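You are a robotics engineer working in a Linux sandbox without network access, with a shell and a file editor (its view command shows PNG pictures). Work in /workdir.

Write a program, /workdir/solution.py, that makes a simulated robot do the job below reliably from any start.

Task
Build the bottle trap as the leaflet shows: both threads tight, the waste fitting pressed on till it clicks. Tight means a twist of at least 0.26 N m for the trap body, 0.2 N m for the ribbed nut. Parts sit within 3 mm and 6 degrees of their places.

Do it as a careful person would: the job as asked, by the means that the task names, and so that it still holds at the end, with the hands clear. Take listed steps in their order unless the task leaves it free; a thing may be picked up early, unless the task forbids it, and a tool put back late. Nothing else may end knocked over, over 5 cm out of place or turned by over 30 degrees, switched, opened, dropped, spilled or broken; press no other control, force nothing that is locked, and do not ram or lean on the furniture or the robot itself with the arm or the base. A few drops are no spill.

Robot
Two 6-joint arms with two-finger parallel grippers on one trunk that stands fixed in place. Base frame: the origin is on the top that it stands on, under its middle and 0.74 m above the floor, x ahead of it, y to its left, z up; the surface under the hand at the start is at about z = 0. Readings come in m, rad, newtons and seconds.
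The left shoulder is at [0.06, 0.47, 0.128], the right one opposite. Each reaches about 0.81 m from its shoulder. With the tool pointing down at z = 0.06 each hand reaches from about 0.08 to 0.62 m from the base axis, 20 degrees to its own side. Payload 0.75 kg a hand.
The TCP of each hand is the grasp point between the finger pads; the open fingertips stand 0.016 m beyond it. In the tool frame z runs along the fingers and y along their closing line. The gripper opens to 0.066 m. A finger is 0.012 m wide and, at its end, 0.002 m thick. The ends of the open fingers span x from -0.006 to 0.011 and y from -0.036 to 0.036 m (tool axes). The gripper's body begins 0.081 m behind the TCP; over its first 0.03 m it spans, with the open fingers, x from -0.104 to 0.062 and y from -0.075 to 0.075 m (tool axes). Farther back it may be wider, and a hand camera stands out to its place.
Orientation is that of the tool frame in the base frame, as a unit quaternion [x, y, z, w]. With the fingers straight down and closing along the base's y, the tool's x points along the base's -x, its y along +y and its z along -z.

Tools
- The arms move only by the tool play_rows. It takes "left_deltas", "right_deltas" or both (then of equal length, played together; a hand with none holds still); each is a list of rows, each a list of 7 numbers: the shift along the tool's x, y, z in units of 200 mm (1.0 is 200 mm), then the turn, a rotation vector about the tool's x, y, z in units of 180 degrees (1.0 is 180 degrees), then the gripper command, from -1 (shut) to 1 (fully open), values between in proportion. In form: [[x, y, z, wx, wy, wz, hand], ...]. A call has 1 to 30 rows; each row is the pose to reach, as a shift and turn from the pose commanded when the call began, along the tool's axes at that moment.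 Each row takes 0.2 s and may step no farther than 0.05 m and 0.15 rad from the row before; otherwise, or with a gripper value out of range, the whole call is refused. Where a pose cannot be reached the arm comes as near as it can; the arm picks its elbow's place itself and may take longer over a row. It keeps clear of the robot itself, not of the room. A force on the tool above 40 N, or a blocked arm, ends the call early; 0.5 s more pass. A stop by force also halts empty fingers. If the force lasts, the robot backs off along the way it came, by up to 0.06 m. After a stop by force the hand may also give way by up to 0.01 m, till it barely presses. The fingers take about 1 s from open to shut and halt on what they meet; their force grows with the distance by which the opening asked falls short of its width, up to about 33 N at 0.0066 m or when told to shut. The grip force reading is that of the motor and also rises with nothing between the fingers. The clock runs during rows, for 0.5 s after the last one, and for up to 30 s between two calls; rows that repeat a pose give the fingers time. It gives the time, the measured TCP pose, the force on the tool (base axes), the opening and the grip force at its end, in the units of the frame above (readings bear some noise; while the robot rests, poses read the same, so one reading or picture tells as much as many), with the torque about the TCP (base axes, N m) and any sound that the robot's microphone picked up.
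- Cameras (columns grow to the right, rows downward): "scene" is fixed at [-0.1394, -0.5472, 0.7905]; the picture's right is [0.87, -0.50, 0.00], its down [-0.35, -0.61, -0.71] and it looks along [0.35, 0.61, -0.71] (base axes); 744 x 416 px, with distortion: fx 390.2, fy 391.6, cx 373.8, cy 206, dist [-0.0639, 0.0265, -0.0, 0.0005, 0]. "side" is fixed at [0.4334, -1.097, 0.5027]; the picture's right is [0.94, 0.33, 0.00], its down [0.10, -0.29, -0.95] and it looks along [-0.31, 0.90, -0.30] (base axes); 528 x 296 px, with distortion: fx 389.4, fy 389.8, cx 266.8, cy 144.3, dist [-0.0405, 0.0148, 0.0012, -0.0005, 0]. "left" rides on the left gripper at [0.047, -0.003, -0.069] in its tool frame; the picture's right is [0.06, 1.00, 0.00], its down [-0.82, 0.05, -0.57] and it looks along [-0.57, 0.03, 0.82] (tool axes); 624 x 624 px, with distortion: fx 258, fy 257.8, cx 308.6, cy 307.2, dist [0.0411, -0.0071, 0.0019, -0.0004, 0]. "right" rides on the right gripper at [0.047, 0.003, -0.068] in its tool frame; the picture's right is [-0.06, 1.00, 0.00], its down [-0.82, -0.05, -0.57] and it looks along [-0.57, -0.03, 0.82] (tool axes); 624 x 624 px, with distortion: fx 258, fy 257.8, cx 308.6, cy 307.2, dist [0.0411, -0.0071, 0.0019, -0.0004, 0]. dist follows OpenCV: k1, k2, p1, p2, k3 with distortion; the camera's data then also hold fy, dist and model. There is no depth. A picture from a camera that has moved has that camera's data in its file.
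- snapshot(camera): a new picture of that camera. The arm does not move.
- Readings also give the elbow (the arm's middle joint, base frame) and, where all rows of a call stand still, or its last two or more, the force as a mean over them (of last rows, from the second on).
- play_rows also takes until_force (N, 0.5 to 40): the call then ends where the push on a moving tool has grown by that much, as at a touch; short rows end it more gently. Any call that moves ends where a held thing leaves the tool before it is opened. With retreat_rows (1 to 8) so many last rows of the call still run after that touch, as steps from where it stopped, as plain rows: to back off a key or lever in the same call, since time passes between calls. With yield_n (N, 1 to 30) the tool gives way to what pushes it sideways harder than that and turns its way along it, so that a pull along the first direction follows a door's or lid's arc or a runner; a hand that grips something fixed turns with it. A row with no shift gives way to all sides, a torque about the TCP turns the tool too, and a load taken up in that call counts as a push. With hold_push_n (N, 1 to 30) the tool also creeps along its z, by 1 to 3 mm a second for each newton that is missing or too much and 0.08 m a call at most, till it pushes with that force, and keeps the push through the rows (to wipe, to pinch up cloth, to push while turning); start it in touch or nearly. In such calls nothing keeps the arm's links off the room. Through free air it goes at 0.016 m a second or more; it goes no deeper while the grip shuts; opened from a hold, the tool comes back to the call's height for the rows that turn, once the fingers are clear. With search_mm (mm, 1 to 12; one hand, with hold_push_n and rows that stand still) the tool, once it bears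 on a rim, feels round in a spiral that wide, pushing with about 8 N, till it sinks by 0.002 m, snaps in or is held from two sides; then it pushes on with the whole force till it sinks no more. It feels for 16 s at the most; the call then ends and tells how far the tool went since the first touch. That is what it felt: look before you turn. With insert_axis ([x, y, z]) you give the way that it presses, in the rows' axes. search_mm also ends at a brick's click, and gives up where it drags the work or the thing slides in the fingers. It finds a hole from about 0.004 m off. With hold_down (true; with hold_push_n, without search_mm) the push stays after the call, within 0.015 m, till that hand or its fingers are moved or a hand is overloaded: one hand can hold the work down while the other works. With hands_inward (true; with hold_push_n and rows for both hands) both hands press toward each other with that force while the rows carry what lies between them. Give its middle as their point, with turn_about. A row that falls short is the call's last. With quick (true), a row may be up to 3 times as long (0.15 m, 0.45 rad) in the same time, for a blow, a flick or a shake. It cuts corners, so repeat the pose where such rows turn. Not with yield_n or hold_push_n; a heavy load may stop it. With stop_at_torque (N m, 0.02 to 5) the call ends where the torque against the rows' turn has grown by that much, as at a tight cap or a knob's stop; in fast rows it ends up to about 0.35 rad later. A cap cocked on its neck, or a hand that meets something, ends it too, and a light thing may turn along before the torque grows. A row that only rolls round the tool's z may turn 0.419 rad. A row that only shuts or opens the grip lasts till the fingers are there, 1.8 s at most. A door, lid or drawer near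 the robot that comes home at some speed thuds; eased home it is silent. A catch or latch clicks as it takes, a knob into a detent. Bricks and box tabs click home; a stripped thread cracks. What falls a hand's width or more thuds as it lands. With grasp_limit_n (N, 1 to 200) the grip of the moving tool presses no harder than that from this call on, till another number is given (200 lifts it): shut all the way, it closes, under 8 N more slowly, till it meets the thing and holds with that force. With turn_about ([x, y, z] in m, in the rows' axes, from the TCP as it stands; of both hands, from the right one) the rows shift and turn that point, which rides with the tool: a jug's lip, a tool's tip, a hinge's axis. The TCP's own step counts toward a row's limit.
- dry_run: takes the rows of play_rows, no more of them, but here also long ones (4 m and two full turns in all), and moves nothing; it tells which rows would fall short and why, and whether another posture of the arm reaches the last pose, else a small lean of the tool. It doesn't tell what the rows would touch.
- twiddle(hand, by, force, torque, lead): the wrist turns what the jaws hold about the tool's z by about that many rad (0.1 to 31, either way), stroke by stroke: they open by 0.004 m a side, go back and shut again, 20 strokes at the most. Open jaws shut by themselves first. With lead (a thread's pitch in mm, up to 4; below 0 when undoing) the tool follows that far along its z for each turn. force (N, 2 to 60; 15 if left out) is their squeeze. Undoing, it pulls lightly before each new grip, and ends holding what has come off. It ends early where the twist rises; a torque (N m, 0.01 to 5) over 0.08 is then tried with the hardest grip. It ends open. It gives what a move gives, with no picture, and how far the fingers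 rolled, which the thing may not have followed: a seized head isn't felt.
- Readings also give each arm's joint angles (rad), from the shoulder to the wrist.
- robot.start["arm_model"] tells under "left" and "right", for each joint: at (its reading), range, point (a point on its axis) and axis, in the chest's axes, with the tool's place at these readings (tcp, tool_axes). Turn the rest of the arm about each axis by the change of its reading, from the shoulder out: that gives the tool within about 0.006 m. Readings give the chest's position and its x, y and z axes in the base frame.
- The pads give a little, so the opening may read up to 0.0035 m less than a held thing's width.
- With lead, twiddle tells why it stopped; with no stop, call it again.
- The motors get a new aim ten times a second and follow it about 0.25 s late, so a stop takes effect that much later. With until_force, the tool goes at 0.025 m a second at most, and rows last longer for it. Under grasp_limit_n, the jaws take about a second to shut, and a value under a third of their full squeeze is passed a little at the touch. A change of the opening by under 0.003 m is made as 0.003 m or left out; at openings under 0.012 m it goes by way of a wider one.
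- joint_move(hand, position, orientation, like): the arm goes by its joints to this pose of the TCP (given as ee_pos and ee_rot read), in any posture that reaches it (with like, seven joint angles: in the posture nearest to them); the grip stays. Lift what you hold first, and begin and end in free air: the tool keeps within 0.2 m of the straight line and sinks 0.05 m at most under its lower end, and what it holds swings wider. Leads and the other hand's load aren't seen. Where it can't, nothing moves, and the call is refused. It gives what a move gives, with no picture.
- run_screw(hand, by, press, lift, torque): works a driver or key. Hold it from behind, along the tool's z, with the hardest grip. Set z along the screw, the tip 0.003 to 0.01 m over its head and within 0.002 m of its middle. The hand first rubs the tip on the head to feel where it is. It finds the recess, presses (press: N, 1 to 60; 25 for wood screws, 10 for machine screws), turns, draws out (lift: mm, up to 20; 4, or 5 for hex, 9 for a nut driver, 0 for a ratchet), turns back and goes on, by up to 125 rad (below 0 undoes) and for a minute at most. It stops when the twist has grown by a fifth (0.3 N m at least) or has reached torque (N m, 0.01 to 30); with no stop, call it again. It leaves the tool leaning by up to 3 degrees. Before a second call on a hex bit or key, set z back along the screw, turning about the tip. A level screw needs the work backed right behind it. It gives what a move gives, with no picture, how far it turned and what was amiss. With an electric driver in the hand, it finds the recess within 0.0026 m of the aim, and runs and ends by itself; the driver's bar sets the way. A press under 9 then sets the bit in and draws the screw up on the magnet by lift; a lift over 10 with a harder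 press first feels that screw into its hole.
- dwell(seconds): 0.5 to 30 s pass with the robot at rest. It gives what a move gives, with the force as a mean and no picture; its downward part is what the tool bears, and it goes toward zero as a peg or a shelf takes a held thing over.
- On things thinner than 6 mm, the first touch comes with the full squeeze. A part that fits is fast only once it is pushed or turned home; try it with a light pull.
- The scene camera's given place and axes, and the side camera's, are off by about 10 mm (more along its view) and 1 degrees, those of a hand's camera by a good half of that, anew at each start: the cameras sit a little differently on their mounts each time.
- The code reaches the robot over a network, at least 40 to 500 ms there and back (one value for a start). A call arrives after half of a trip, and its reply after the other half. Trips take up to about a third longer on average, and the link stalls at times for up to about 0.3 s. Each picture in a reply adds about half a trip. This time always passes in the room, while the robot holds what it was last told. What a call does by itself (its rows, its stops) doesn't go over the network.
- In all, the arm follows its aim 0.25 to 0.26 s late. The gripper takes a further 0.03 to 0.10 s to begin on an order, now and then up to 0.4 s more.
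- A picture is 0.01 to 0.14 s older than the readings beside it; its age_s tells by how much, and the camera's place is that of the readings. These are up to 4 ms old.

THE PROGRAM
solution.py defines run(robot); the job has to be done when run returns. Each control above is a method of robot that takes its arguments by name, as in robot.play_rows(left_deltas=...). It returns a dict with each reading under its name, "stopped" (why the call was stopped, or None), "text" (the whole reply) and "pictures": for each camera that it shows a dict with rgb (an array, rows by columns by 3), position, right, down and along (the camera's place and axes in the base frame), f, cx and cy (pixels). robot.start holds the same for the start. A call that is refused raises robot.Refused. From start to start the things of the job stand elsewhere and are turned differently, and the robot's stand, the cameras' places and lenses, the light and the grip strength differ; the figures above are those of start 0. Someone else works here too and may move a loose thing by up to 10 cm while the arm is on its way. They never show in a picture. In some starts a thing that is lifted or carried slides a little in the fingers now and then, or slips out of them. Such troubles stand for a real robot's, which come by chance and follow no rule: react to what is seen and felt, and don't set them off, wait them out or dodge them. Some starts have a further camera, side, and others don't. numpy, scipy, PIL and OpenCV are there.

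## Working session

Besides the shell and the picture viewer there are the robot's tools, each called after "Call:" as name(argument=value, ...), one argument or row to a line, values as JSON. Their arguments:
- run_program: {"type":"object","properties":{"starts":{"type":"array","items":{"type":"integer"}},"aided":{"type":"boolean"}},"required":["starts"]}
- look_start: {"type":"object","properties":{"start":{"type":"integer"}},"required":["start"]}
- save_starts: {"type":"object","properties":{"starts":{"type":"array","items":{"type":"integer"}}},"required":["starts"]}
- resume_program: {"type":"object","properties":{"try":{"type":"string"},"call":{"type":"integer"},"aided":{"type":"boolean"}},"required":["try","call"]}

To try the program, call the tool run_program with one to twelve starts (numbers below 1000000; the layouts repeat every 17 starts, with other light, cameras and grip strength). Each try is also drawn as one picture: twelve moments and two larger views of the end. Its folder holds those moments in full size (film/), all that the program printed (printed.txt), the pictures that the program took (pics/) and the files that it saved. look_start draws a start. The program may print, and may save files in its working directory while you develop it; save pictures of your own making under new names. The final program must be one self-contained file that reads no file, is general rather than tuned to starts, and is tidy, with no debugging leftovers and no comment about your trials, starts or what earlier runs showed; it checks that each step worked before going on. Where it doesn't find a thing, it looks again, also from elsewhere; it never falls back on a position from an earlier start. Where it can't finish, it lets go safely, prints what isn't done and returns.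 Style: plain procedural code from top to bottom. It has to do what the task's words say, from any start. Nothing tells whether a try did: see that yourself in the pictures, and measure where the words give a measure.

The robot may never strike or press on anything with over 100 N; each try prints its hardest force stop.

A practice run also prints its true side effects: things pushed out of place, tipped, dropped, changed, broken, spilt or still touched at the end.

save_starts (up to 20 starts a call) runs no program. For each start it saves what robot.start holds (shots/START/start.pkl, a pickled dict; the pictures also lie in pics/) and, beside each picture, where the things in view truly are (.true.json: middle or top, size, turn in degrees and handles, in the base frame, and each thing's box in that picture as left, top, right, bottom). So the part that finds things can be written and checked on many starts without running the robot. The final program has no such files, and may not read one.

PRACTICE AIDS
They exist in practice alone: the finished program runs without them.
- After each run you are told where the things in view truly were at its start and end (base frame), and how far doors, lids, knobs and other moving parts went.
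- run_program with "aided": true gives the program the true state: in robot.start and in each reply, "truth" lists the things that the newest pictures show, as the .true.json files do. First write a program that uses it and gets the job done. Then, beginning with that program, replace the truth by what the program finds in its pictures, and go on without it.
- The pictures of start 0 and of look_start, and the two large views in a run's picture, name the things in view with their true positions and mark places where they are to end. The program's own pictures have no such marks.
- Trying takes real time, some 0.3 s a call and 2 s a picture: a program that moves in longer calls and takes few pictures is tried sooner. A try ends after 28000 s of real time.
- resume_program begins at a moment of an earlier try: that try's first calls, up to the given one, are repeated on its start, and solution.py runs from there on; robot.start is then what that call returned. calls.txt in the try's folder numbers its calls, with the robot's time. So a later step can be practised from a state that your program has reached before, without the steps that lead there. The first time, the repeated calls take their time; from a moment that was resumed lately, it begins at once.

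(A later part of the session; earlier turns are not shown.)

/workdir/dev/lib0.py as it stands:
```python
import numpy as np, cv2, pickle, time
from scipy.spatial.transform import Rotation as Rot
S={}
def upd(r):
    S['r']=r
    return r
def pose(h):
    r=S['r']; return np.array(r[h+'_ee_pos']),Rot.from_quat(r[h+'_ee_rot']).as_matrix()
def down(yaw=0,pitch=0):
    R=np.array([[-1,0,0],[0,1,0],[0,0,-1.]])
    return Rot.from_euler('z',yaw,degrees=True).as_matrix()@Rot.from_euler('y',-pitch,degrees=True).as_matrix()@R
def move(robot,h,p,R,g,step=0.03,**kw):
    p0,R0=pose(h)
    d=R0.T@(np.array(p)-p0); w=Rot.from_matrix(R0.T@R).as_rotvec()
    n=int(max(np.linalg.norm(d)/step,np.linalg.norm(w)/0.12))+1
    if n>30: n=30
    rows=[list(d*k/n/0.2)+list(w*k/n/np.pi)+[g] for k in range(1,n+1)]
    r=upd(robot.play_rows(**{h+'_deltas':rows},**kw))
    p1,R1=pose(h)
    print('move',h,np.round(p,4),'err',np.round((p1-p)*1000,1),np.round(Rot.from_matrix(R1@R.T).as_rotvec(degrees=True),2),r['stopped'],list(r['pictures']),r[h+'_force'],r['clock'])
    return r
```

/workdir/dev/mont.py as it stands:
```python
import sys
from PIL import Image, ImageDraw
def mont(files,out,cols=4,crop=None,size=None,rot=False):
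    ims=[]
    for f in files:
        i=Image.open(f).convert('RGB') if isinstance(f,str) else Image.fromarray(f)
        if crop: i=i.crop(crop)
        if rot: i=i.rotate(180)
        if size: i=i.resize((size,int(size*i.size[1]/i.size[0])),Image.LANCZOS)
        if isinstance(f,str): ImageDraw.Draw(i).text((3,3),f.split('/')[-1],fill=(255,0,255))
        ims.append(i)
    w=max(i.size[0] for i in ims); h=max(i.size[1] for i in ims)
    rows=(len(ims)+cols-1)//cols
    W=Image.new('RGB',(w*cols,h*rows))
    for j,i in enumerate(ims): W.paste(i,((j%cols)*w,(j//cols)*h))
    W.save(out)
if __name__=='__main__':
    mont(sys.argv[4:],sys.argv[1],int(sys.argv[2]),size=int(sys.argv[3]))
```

View /workdir/pics/a.png

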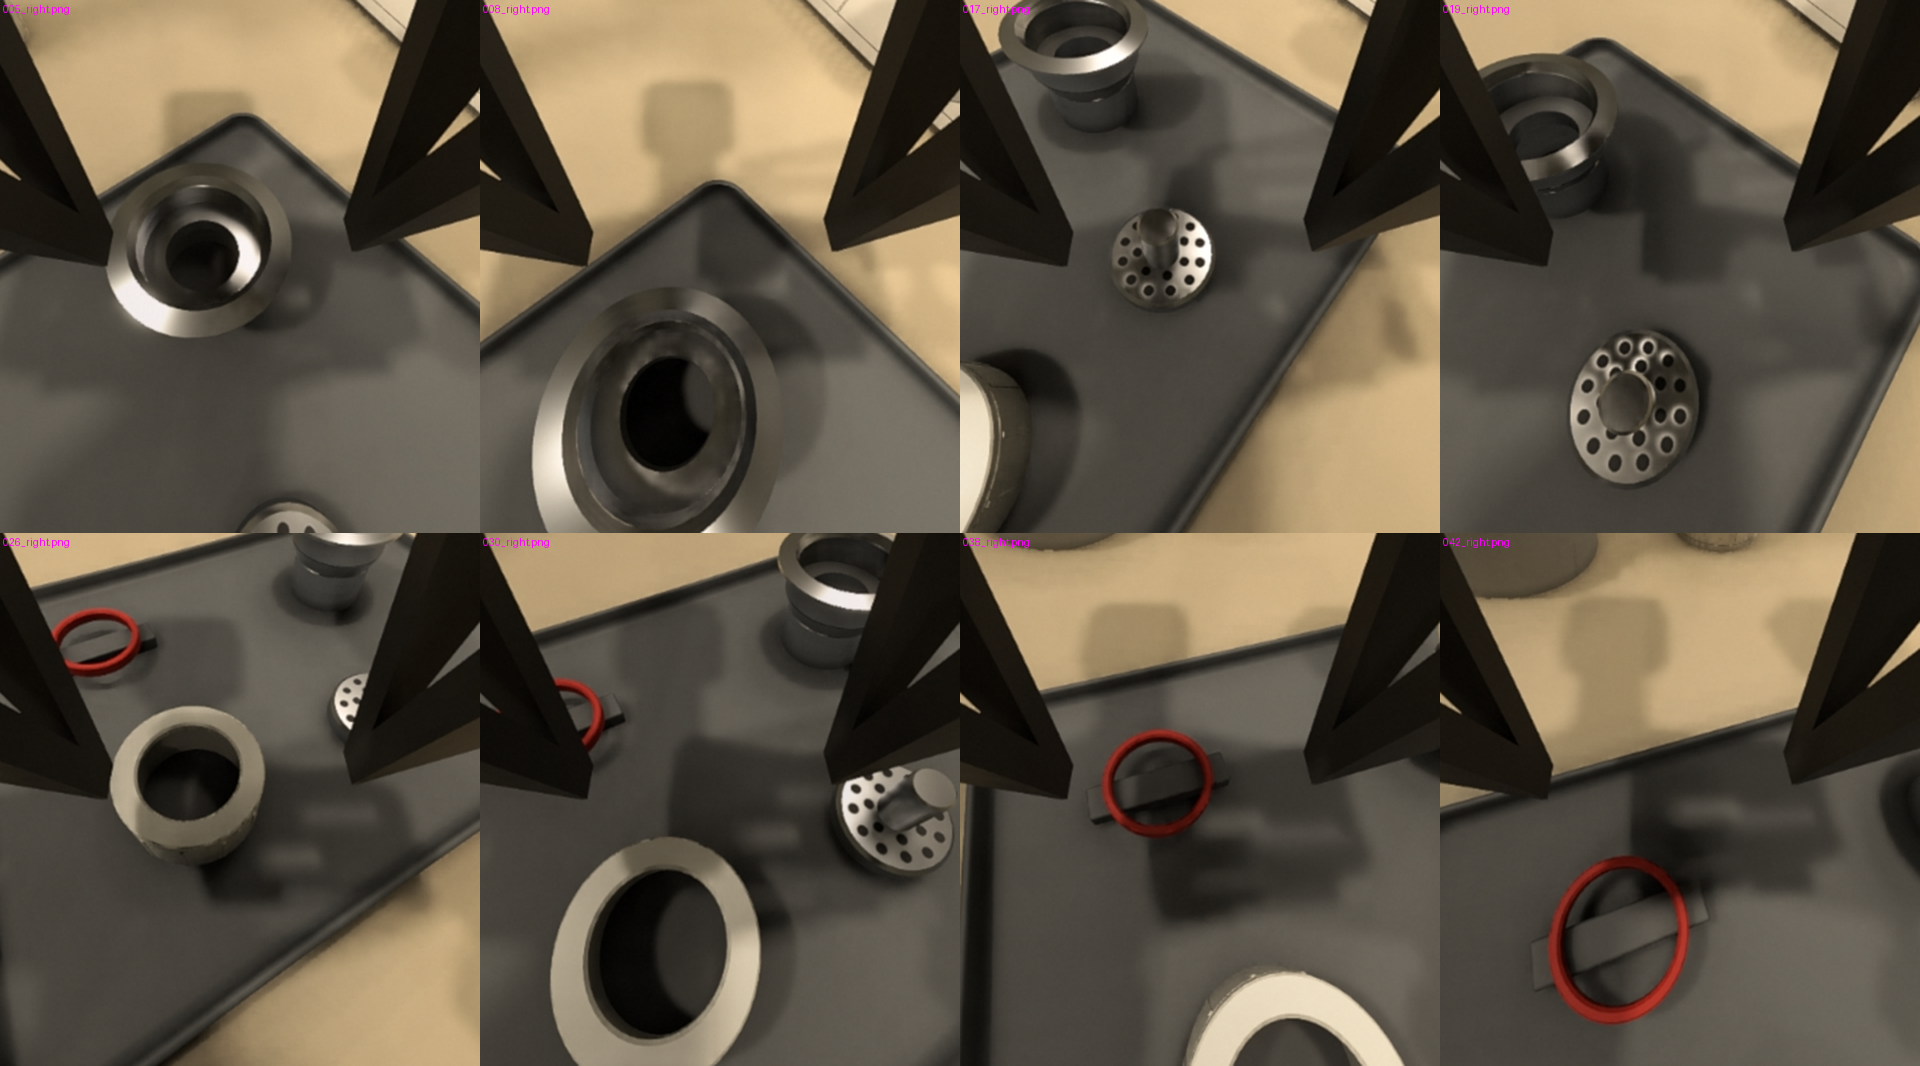

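View /workdir/pics/b.png

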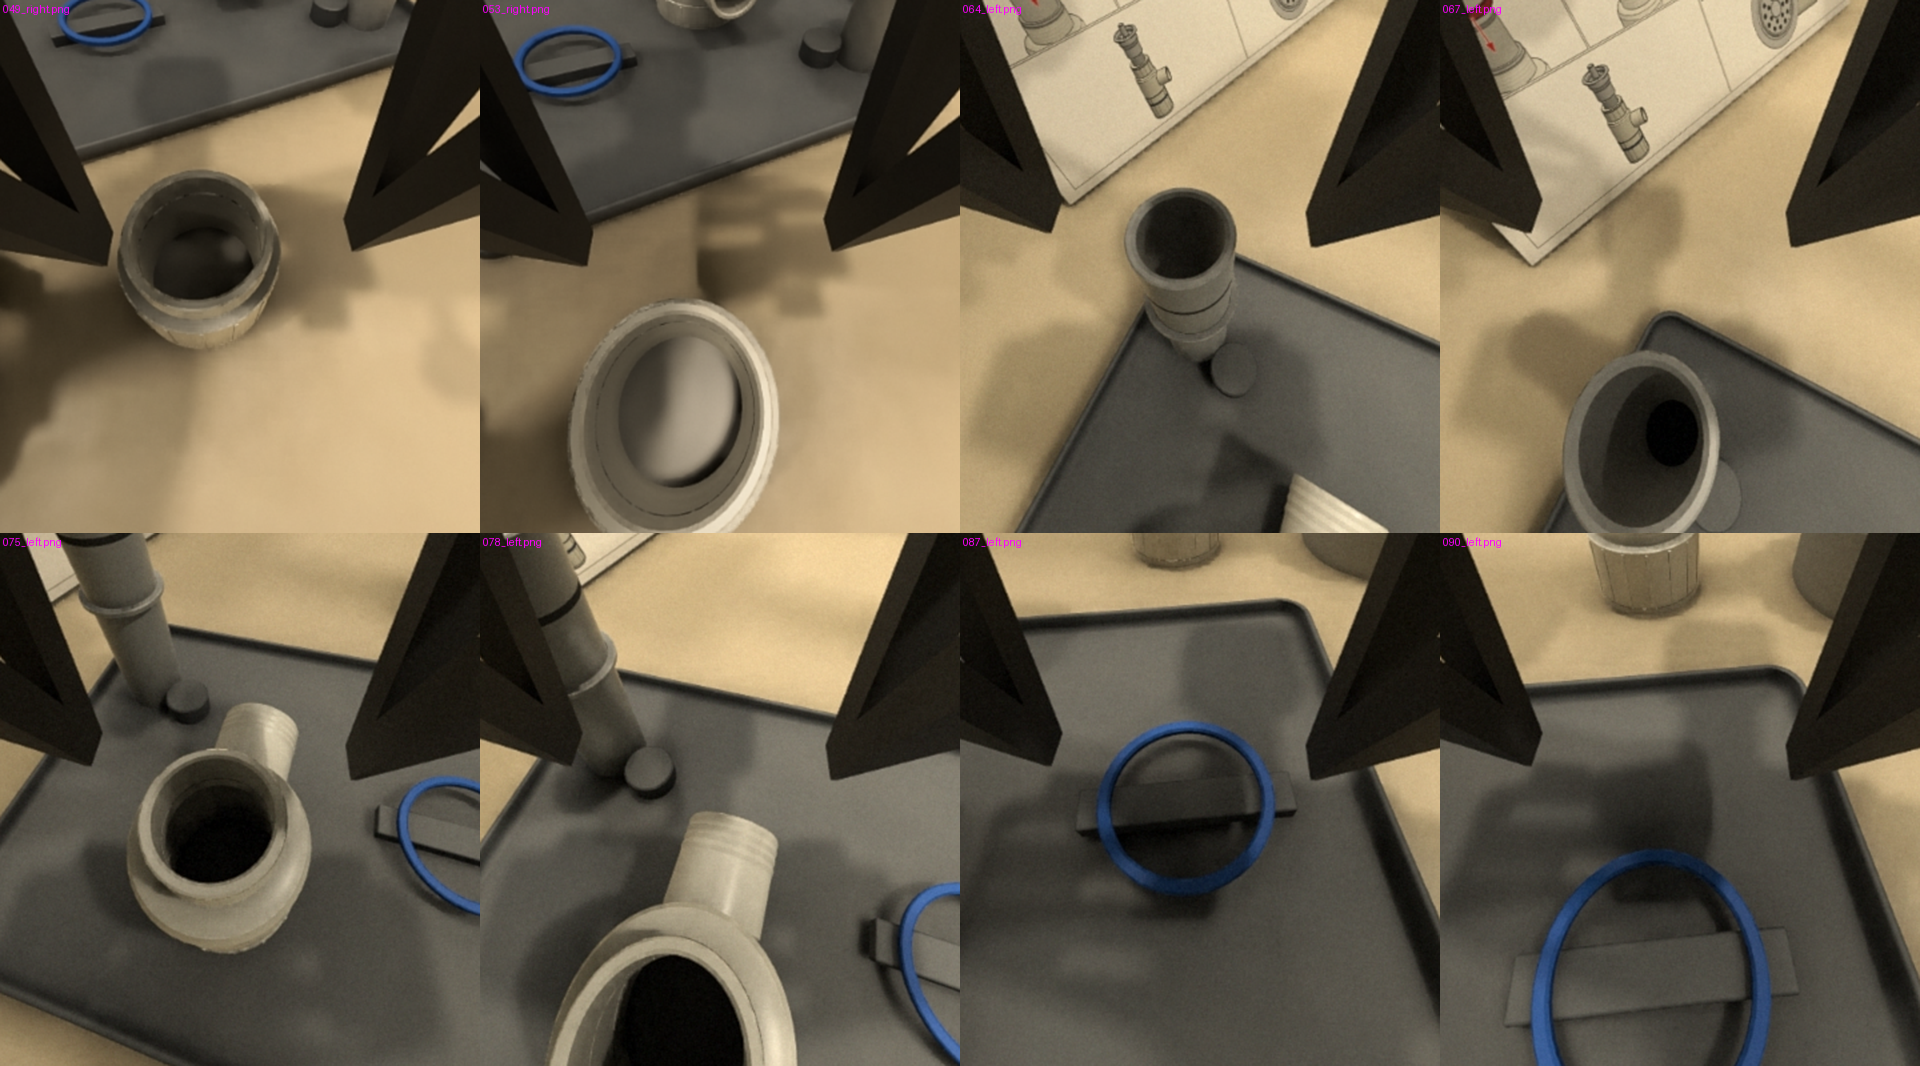

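```bash
cd /workdir; cat dev/lib0.py > solution.py; cat >> solution.py <<'EOF'
def goto(robot,h,p,R,g=1):
    move(robot,h,p,R,g)
    p1,R1=pose(h)
    if np.linalg.norm(p1-p)>0.004: move(robot,h,p,R,g)
LOG=[]
def snap(robot,h,tag):
    r=robot.snapshot(camera=h); print(tag,'pic')
    LOG.append(dict(tag=tag,h=h,pic=r['pictures'][h],r={k:v for k,v in S['r'].items() if k!='pictures'}))
def run(robot):
    upd(robot.start)
    h='right'
    goto(robot,h,[0.2,-0.15,0.2],down(80,30))
    goto(robot,h,[0.125,-0.04,0.12],down(85,50))
    goto(robot,h,[0.125,-0.04,0.045],down(85,50)); snap(robot,h,'cup')
    goto(robot,h,[0.125,-0.04,0.14],down(85,50))
    goto(robot,h,[0.19,0.08,0.14],down(85,50))
    goto(robot,h,[0.2,0.13,0.06],down(85,55)); snap(robot,h,'body')
    goto(robot,h,[0.245,0.13,0.07],down(75,55)); snap(robot,h,'tube')
    goto(robot,h,[0.2,0.05,0.15],down(80,40))
    goto(robot,h,[0.25,-0.3,0.25],down(40,0))
    h='left'
    goto(robot,h,[0.25,0.15,0.25],down(-70,20))
    goto(robot,h,[0.22,-0.05,0.15],down(-90,50))
    goto(robot,h,[0.205,-0.11,0.04],down(-90,55)); snap(robot,h,'fitting')
    goto(robot,h,[0.2,-0.1,0.12],down(-90,50))
    goto(robot,h,[0.22,0.1,0.22],down(-80,55))
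    goto(robot,'right',[0.25,-0.08,0.17],down(0,0)); snap(robot,h,'grip side')
    goto(robot,'right',[0.25,-0.08,0.17],down(90,0)); snap(robot,h,'grip front')
    goto(robot,'right',[0.25,-0.08,0.17],down(90,0),-1); goto(robot,'right',[0.25,-0.08,0.17],down(90,0),-1); snap(robot,h,'grip front shut')
    goto(robot,'right',[0.25,-0.08,0.17],down(0,0),-1); snap(robot,h,'grip side shut')
    goto(robot,'right',[0.25,-0.08,0.17],down(-80,0),0);goto(robot,'right',[0.25,-0.08,0.17],down(-80,0),0); snap(robot,h,'grip back')
    pickle.dump(LOG,open('log.pkl','wb'))
EOF
```

```text
(no output)
```

Call:
run_program(
  starts=[1],
  aided=true,
)

```text
start 1: the program ran to its end; ended at 63 s after 40 calls; force stops 0; side effects: none; picture: runs/004_start1/film.png
truly, at the start (base frame, m): sediment cup middle [0.13, 0.022, 0.024], turned -118.0 degrees; sealing ring middle [0.088, 0.196, 0.014], turned -75.0 degrees; dip tube middle [0.266, 0.191, 0.067], turned 166.0 degrees; rubber washer middle [0.072, -0.211, 0.015], turned -75.0 degrees; waste strainer middle [0.185, -0.273, 0.021], turned -108.0 degrees; trap body middle [0.173, 0.246, 0.043], turned -75.0 degrees; ribbed nut middle [0.103, -0.291, 0.017], turned -75.0 degrees; waste fitting middle [0.199, -0.183, 0.027], turned -75.0 degrees; waste parts tray middle [0.151, -0.237, 0.007], turned -75.0 degrees; trap leaflet middle [0.481, -0.027, 0.133], turned -92.0 degrees
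truly, at the end (base frame, m): sediment cup middle [0.13, 0.022, 0.024], turned -118.0 degrees; sealing ring middle [0.088, 0.196, 0.014], turned -75.0 degrees; dip tube middle [0.266, 0.191, 0.067], turned 166.0 degrees; rubber washer middle [0.072, -0.211, 0.015], turned -75.0 degrees; waste strainer middle [0.185, -0.273, 0.021], turned -108.0 degrees; trap body middle [0.173, 0.246, 0.043], turned -75.0 degrees; ribbed nut middle [0.103, -0.291, 0.017], turned -75.0 degrees; waste fitting middle [0.199, -0.183, 0.027], turned -75.0 degrees; trap leaflet middle [0.481, -0.027, 0.133], turned -92.0 degrees; waste parts tray middle [0.151, -0.237, 0.007], turned -75.0 degrees; trap parts tray middle [0.156, 0.213, 0.009], turned -75.0 degrees
2.6] [ 0.23 -0.07  0.15] None [] [-1.0, -7.8, 2.0] 15.4
move right [0.2  0.13 0.06] err [ 2.2 -3.8 -1.2] [-0.51 -0.48  0.17] None [] [-1.6, -12.3, 7.1] 17.0
move right [0.2  0.13 0.06] err [-0.3 -0.1 -0.7] [ 0.08  0.63 -0.61] None [] [-2.8, -14.8, 6.2] 18.0
body pic
move right [0.245 0.13  0.07 ] err [-3.1  0.4 -0.7] [0.22 0.03 0.46] None [] [-7.1, -11.8, 7.9] 20.3
tube pic
move right [0.2  0.05 0.15] err [  4.5   5.  -16.1] [-1.34  0.12 -0.45] None [] [5.7, 15.1, -3.3] 22.6
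move right [0.2  0.05 0.15] err [ 0.2 -0.3  1.2] [-0.06  0.06 -0.34] None [] [5.9, 17.4, -1.2] 23.7
move right [ 0.25 -0.3   0.25] err [-1.5 -2.7 -0.9] [1.32 0.73 0.39] None [] [1.6, 2.0, -8.3] 27.1
move left [0.25 0.15 0.25] err [-0.8  4.2 -2. ] [ 1.02 -0.21  0.33] None [] [-6.5, 10.0, -6.0] 30.3
move left [0.25 0.15 0.25] err [-1.5 -1.3 -0.4] [ 0.15  0.05 -0.16] None [] [-7.3, 9.9, -5.9] 31.4
move left [ 0.22 -0.05  0.15] err [2.3 1.4 1.3] [ 0.24 -0.47 -0.05] None [] [-4.7, 14.1, 0.7] 33.8
move left [ 0.205 -0.11   0.04 ] err [ 0.  -2.8  2.2] [-0.27  0.03 -0.29] None [] [-3.1, 12.5, 5.5] 35.6
fitting pic
move left [ 0.2  -0.1   0.12] err [  0.7  -0.2 -25.8] [1.84 0.97 0.35] None [] [-0.3, -0.9, -8.7] 37.5
move left [ 0.2  -0.1   0.12] err [0.4 0.4 0.7] [ 0.06 -0.07  0.03] None [] [0.6, -0.6, -9.6] 38.5
move left [0.22 0.1  0.22] err [-1.9 -2.7 10.9] [-1.79 -0.58 -0.45] None [] [5.2, -12.6, 0.8] 41.0
move left [0.22 0.1  0.22] err [-0.5  1.5  5.3] [-0.5  -0.32  0.02] None [] [2.8, -8.9, 1.8] 42.0
move right [ 0.25 -0.08  0.17] err [ 1.6 -3.2  3.3] [ 0.11 -0.8   0.34] None [] [-6.7, -15.7, -6.8] 44.3
move right [ 0.25 -0.08  0.17] err [1.2 1.1 0.4] [-0.11 -0.23 -0.34] None [] [-7.0, -16.2, -7.2] 45.3
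grip side pic
move right [ 0.25 -0.08  0.17] err [-0.4  1.7 -0.9] [-0.08  0.08 -0.32] None [] [-3.8, -7.7, -2.4] 49.4
grip front pic
move right [ 0.25 -0.08  0.17] err [-0.6  1.6 -0.9] [-0.24  0.24  0.4 ] None [] [2.2, 3.6, 2.7] 51.4
move right [ 0.25 -0.08  0.17] err [-1.   1.  -3.4] [-0.32  0.16  0.16] None [] [5.0, 12.1, 4.5] 52.5
grip front shut pic
move right [ 0.25 -0.08  0.17] err [ 0.2  0.3 -3.9] [-0.23  0.34  0.34] None [] [5.2, 11.3, 2.6] 56.5
grip side shut pic
move right [ 0.25 -0.08  0.17] err [ 0.4 -0.8 -4. ] [-0.28  0.38 -0.02] None [] [9.0, 17.3, 2.3] 60.1
move right [ 0.25 -0.08  0.17] err [ 0.3 -2.1 -3.2] [-0.66  0.1  -0.59] None [] [-0.1, -1.3, -8.1] 61.1
move right [ 0.25 -0.08  0.17] err [ 0.2 -0.8 -0.5] [-0.4  -0.12 -0.34] None [] [0.8, -0.9, -7.4] 62.2
grip back pic
```

```bash
cd /workdir; python3 -c "
import sys,glob; sys.path.insert(0,'dev')
from mont import *
f=sorted(glob.glob('runs/004_start1/pics/*.png'))[4:]
mont(f[:4],'pics/a.png',2,crop=(130,130,490,490),size=800,rot=True)
mont(f[4:],'pics/b.png',3,size=624,rot=True)
"; ls runs/004_start1
```

```text
calls.txt
film
film.png
log.pkl
pics
printed.txt
solution.py
```

View /workdir/pics/a.png

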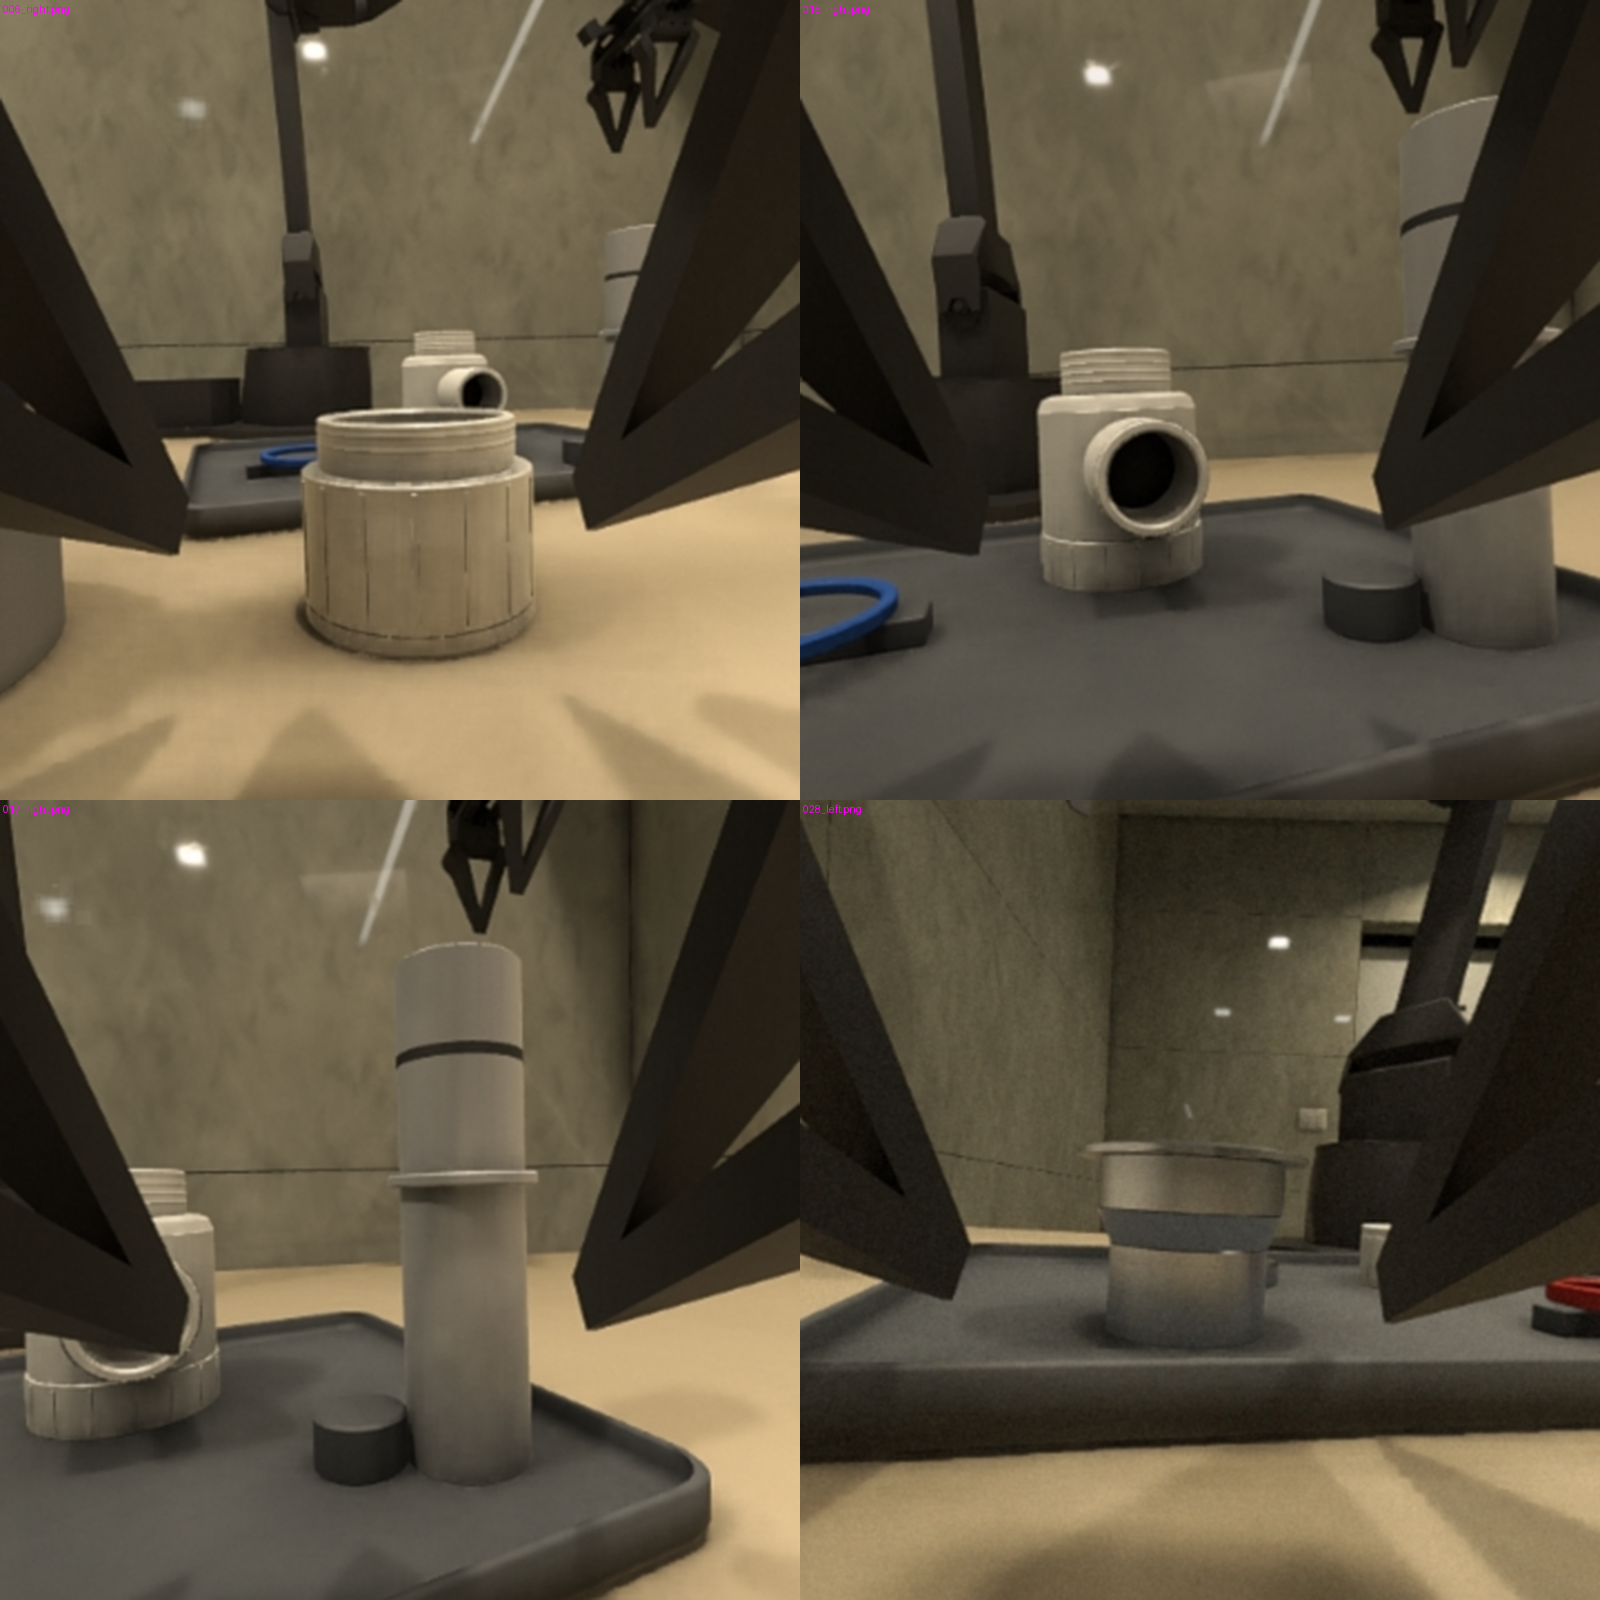

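View /workdir/pics/b.png

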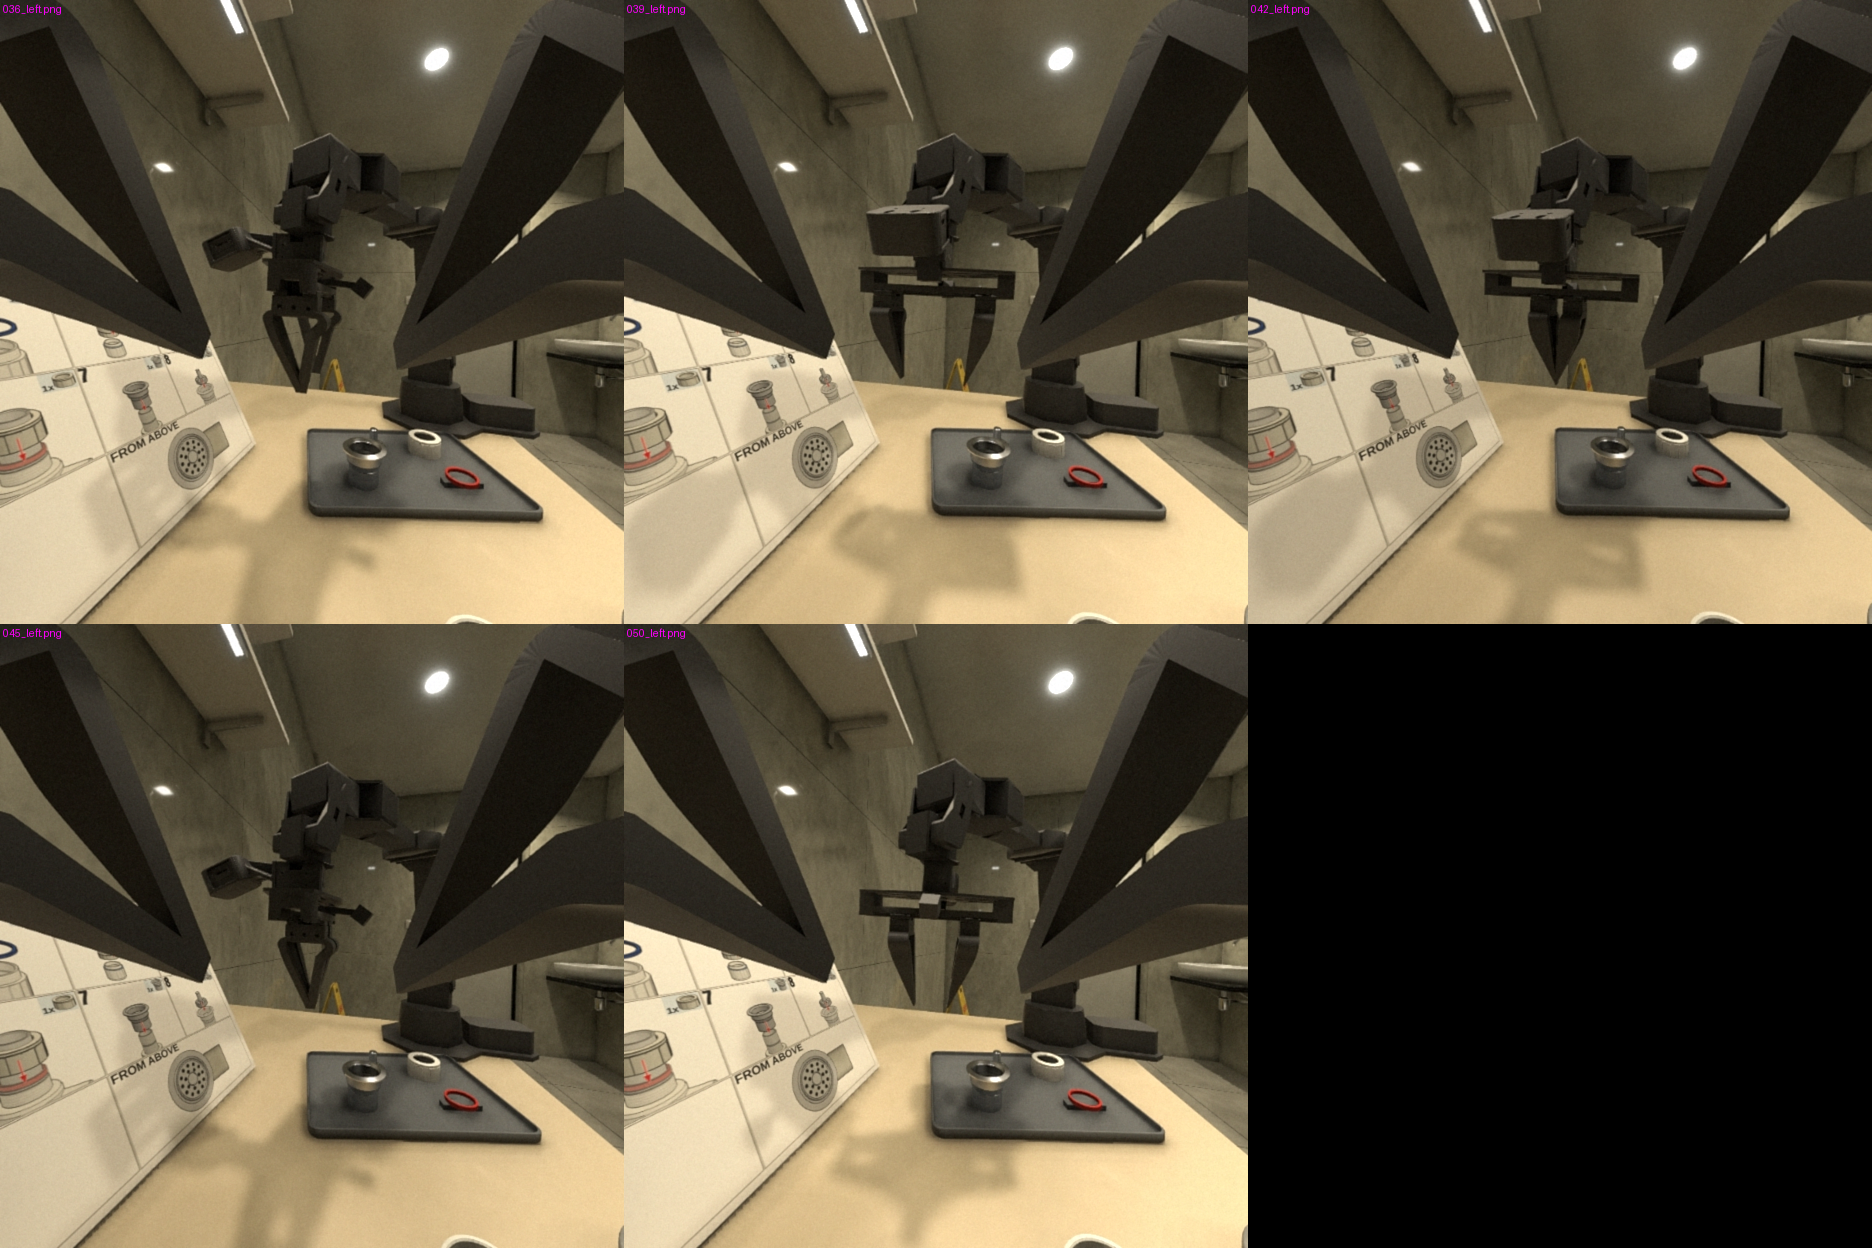

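```bash
cd /workdir; cat dev/lib0.py > solution.py; cat >> solution.py <<'EOF'
LOG=[]
def snap(robot,h,tag):
    r=robot.snapshot(camera=h)
    LOG.append(dict(tag=tag,h=h,pic=r['pictures'][h],r={k:v for k,v in S['r'].items() if k!='pictures'}))
def run(robot):
    upd(robot.start)
    T={t['name']:t for t in robot.start['truth']}
    L=np.array(T['trap leaflet']['centre'])
    rng=np.random.default_rng(0)
    for h,sg in (('right',-1),('left',1)):
        p0,R0=pose(h)
        move(robot,h,[0.22,0.2*sg,0.26],down(-20*sg,10),1)
        for k in range(45):
            p=np.array([rng.uniform(0.13,0.28),sg*rng.uniform(0.0,0.33),rng.uniform(0.17,0.27)])
            if h=='right' and p[1]<-0.06: p[2]=rng.uniform(0.10,0.25)
            d=L-p; yaw=np.degrees(np.arctan2(d[1],d[0]))+rng.uniform(-25,25)
            pitch=rng.uniform(0,40)
            R=down(yaw,pitch)@Rot.from_euler('x',rng.uniform(-15,15),degrees=True).as_matrix()
            move(robot,h,p,R,1)
            robot.dwell(seconds=0.5); upd(robot.dwell(seconds=0.5))
            snap(robot,h,'cal')
        move(robot,h,[0.22,0.3*sg,0.28],down(0,0),1)
        move(robot,h,[0.28,0.45*sg,0.3],down(0,0),1)
    pickle.dump(dict(log=LOG,start={k:v for k,v in robot.start.items()}),open('log.pkl','wb'))
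EOF
```

```text
(no output)
```

Call:
run_program(
  starts=[1,12],
  aided=true,
)

```text
start 1: the program ran to its end; ended at 473 s after 366 calls; force stops 0; side effects: none; picture: runs/005_start1/film.png
truly, at the start (base frame, m): sediment cup middle [0.13, 0.022, 0.024], turned -118.0 degrees; sealing ring middle [0.088, 0.196, 0.014], turned -75.0 degrees; dip tube middle [0.266, 0.191, 0.067], turned 166.0 degrees; rubber washer middle [0.072, -0.211, 0.015], turned -75.0 degrees; waste strainer middle [0.185, -0.273, 0.021], turned -108.0 degrees; trap body middle [0.173, 0.246, 0.043], turned -75.0 degrees; ribbed nut middle [0.103, -0.291, 0.017], turned -75.0 degrees; waste fitting middle [0.199, -0.183, 0.027], turned -75.0 degrees; waste parts tray middle [0.151, -0.237, 0.007], turned -75.0 degrees; trap leaflet middle [0.481, -0.027, 0.133], turned -92.0 degrees
truly, at the end (base frame, m): sediment cup middle [0.13, 0.022, 0.024], turned -118.0 degrees; sealing ring middle [0.088, 0.196, 0.014], turned -75.0 degrees; dip tube middle [0.266, 0.191, 0.067], turned 166.0 degrees; rubber washer middle [0.072, -0.211, 0.015], turned -75.0 degrees; waste strainer middle [0.185, -0.273, 0.021], turned -108.0 degrees; trap body middle [0.173, 0.246, 0.043], turned -75.0 degrees; ribbed nut middle [0.103, -0.291, 0.017], turned -75.0 degrees; waste fitting middle [0.199, -0.183, 0.027], turned -75.0 degrees; waste parts tray middle [0.151, -0.237, 0.007], turned -75.0 degrees; trap parts tray middle [0.156, 0.213, 0.009], turned -75.0 degrees
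.2562 0.1606 0.2176] err [-2.6  3.   3.4] [-0.93 -0.75 -0.18] None [] [-8.2, 9.4, -6.9] 358.1
move left [0.2566 0.2237 0.2069] err [ 1.8 -3.2 -3.2] [ 0.99  0.96 -0.46] None [] [9.1, -8.7, 4.4] 362.6
move left [0.1882 0.0544 0.2577] err [1.  3.  5.7] [-0.93 -1.09  0.03] None [] [-4.2, 19.7, -10.5] 368.2
move left [0.2254 0.2603 0.2307] err [ 1.3 -2.5 -3.8] [ 0.52  0.62 -0.05] None [] [6.8, -9.5, 6.5] 374.5
move left [0.2523 0.0716 0.1775] err [-1.2  4.3  5.8] [-0.37 -0.18 -0.12] None [] [-4.8, 17.0, -6.4] 379.7
move left [0.246  0.271  0.2098] err [ 0.1 -5.  -4.3] [0.64 0.08 0.3 ] None [] [7.0, -8.9, 6.4] 384.9
move left [0.2165 0.1742 0.2055] err [-1.6  6.8  3.3] [-0.56 -0.15 -0.1 ] None [] [-2.3, 11.6, -3.9] 389.8
move left [0.1881 0.2059 0.2292] err [-0.1 -1.4 -1.2] [ 0.18 -0.42 -0.28] None [] [-4.6, 7.5, -7.7] 394.4
move left [0.2219 0.2016 0.2083] err [ 1.3 -2.9 -2.6] [0.88 0.86 0.3 ] None [] [4.2, -11.9, 4.7] 399.3
move left [0.2565 0.0268 0.2575] err [-4.5  8.5  3.6] [-1.64 -1.68 -2.65] None [] [-7.5, 22.0, -11.4] 404.9
move left [0.2025 0.0603 0.2672] err [  1.8  -2.6 -11.9] [1.81 0.58 0.56] None [] [1.5, -18.8, 5.6] 409.8
move left [0.2073 0.2748 0.2352] err [2.4 1.2 4.9] [-1.69 -0.37 -0.11] None [] [5.2, -8.5, 6.3] 415.6
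move left [0.246  0.1653 0.1883] err [-2.4  3.1  0.2] [-0.15 -0.54  0.15] None [] [-2.8, 10.7, -6.2] 420.9
move left [0.1321 0.1432 0.2462] err [2.9 0.4 0.3] [ 0.41 -0.22 -0.4 ] None [] [-0.2, 11.4, -8.4] 425.7
move left [0.2027 0.3298 0.2476] err [-1.2 -7.4 -2.2] [-0.43  0.53  0.17] None [] [4.4, -9.5, 5.1] 431.0
move left [0.1599 0.1426 0.2212] err [-0.4  6.5  5.8] [-0.16 -0.63 -0.13] None [] [1.2, 1.0, 6.5] 436.2
move left [0.1774 0.1677 0.2294] err [-1.5 -0.4 -3.2] [-0.04 -0.05 -0.76] None [] [-3.3, 11.9, -8.3] 441.2
move left [0.2396 0.1875 0.26  ] err [ 1.2 -4.2 -6.7] [0.89 0.99 0.59] None [] [4.2, -12.8, 7.1] 445.9
move left [0.1647 0.2148 0.1965] err [3.1 0.2 1.3] [ 0.1  -0.47 -0.34] None [] [5.0, -10.9, 4.7] 450.5
move left [0.2152 0.2074 0.2595] err [-4.4  4.6  3.2] [-1.61  0.25  0.19] None [] [-5.1, 10.1, -9.1] 455.6
move left [0.1415 0.1763 0.1866] err [ 3.7 -1.5  4.1] [-0.14 -0.65 -0.03] None [] [0.5, -1.1, 5.6] 460.9
move left [0.201  0.0715 0.2056] err [-2.4  4.6 -5.6] [1.07 0.31 0.42] None [] [-5.7, 12.1, -4.0] 465.5
move left [0.22 0.3  0.28] err [ 4.  -6.5 -4.2] [-0.57  0.8  -0.57] None [] [7.0, -9.1, 6.4] 470.9
move left [0.28 0.45 0.3 ] err [-6.   4.   0.6] [-0.46 -0.46  0.23] None [] [-9.1, -0.7, -10.6] 472.9

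start 12: the program ran to its end; ended at 510 s after 366 calls; force stops 0; side effects: none; picture: runs/005_start12/film.png
truly, at the start (base frame, m): sediment cup middle [0.13, 0.019, 0.024], turned -114.0 degrees; sealing ring middle [0.093, 0.255, 0.014], turned -84.0 degrees; dip tube middle [0.175, 0.189, 0.067], turned -5.0 degrees; rubber washer middle [0.035, -0.174, 0.015], turned -97.0 degrees; waste strainer middle [0.156, -0.267, 0.021], turned 39.0 degrees; trap body middle [0.175, 0.336, 0.031], turned 114.0 degrees; ribbed nut middle [0.035, -0.26, 0.017], turned -97.0 degrees; waste fitting middle [0.119, -0.158, 0.027], turned 124.0 degrees; waste parts tray middle [0.099, -0.227, 0.007], turned -97.0 degrees; trap parts tray middle [0.163, 0.262, 0.009], turned -84.0 degrees; trap leaflet middle [0.449, 0.012, 0.133], turned -89.0 degrees
truly, at the end (base frame, m): sediment cup middle [0.13, 0.019, 0.024], turned -114.0 degrees; sealing ring middle [0.093, 0.255, 0.014], turned -84.0 degrees; dip tube middle [0.175, 0.189, 0.067], turned -5.0 degrees; rubber washer middle [0.035, -0.174, 0.015], turned -97.0 degrees; waste strainer middle [0.156, -0.267, 0.021], turned 39.0 degrees; trap body middle [0.175, 0.336, 0.031], turned 114.0 degrees; ribbed nut middle [0.035, -0.26, 0.017], turned -97.0 degrees; waste fitting middle [0.119, -0.158, 0.027], turned 124.0 degrees; trap parts tray middle [0.163, 0.262, 0.009], turned -84.0 degrees; waste parts tray middle [0.099, -0.227, 0.007], turned -97.0 degrees
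2562 0.1606 0.2176] err [-2.2  4.2  3.9] [-1.11 -0.45  0.35] None [] [-8.0, 11.5, -8.4] 385.0
move left [0.2566 0.2237 0.2069] err [ 2.4 -4.  -2.3] [1.21 0.67 0.08] None [] [9.6, -9.1, 5.3] 389.8
move left [0.1882 0.0544 0.2577] err [-0.7  5.5  4.5] [-0.72 -1.02 -0.39] None [] [-5.2, 22.4, -13.1] 396.1
move left [0.2254 0.2603 0.2307] err [-0.9 -5.4 -2.5] [0.68 0.68 0.08] None [] [7.9, -11.7, 6.7] 402.4
move left [0.2523 0.0716 0.1775] err [-0.8  4.9  4.2] [-0.85 -0.07 -0.54] None [] [-5.9, 18.1, -7.7] 408.3
move left [0.246  0.271  0.2098] err [ 1.  -4.2 -3.5] [0.53 0.14 0.56] None [] [7.5, -10.4, 6.7] 414.2
move left [0.2165 0.1742 0.2055] err [-3.5  6.6  4.8] [-0.19 -0.18  0.08] None [] [-2.6, 12.4, -5.7] 419.6
move left [0.1881 0.2059 0.2292] err [-0.6 -3.  -2.4] [ 0.15 -0.05 -0.28] None [] [-3.1, 6.2, -9.5] 424.8
move left [0.2219 0.2016 0.2083] err [ 2.3 -2.5 -0.5] [0.65 0.58 0.46] None [] [4.3, -13.0, 5.3] 430.0
move left [0.2565 0.0268 0.2575] err [-4.5 14.   2.5] [-1.85 -2.47 -4.74] None [] [-9.3, 27.4, -15.2] 436.3
move left [0.2025 0.0603 0.2672] err [ -0.3  -4.9 -11.7] [1.6  0.69 0.62] None [] [1.2, -21.5, 6.9] 441.6
move left [0.2073 0.2748 0.2352] err [2.6 1.5 5.3] [-1.65 -0.45  0.06] None [] [6.9, -9.7, 5.5] 448.0
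move left [0.246  0.1653 0.1883] err [-2.1  3.2 -0.7] [-0.21 -0.13 -0.56] None [] [-2.9, 11.9, -7.2] 453.3
move left [0.1321 0.1432 0.2462] err [ 1.8 -0.8 -7.8] [ 1.13 -0.63 -0.18] None [] [0.6, 4.7, -9.6] 458.4
move left [0.2027 0.3298 0.2476] err [-0.1 -3.  -0.3] [-1.23  0.57  0.03] None [] [4.3, -9.7, 7.1] 464.0
move left [0.1599 0.1426 0.2212] err [-2.2  4.3  4.9] [-0.   -0.18  0.15] None [] [0.0, 3.4, 4.0] 469.6
move left [0.1774 0.1677 0.2294] err [-0.1  0.3 -1.7] [-0.17 -0.42 -0.5 ] None [] [-4.3, 12.9, -9.3] 475.1
move left [0.2396 0.1875 0.26  ] err [ 1.6 -5.6 -5.6] [1.19 0.52 0.47] None [] [6.6, -14.1, 8.0] 480.1
move left [0.1647 0.2148 0.1965] err [2.1 2.8 2. ] [-0.13 -0.19 -0.29] None [] [5.5, -12.3, 6.4] 485.1
move left [0.2152 0.2074 0.2595] err [-4.3  3.6  1.7] [-1.24 -0.06 -0.16] None [] [-5.3, 11.5, -9.8] 490.5
move left [0.1415 0.1763 0.1866] err [ 4.  -2.1  5.2] [-0.26 -0.6  -0.28] None [] [0.6, -1.3, 7.2] 496.3
move left [0.201  0.0715 0.2056] err [-3.   4.5 -6.5] [1.49 0.3  0.1 ] None [] [-5.8, 13.0, -5.0] 501.2
move left [0.22 0.3  0.28] err [ 4.6 -6.9 -5.3] [-0.46  0.11 -0.11] None [] [8.4, -9.6, 7.3] 507.3
move left [0.28 0.45 0.3 ] err [-5.9  4.4  0.3] [-0.8  -0.23  0.  ] None [] [-9.0, -0.1, -13.3] 509.4
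```

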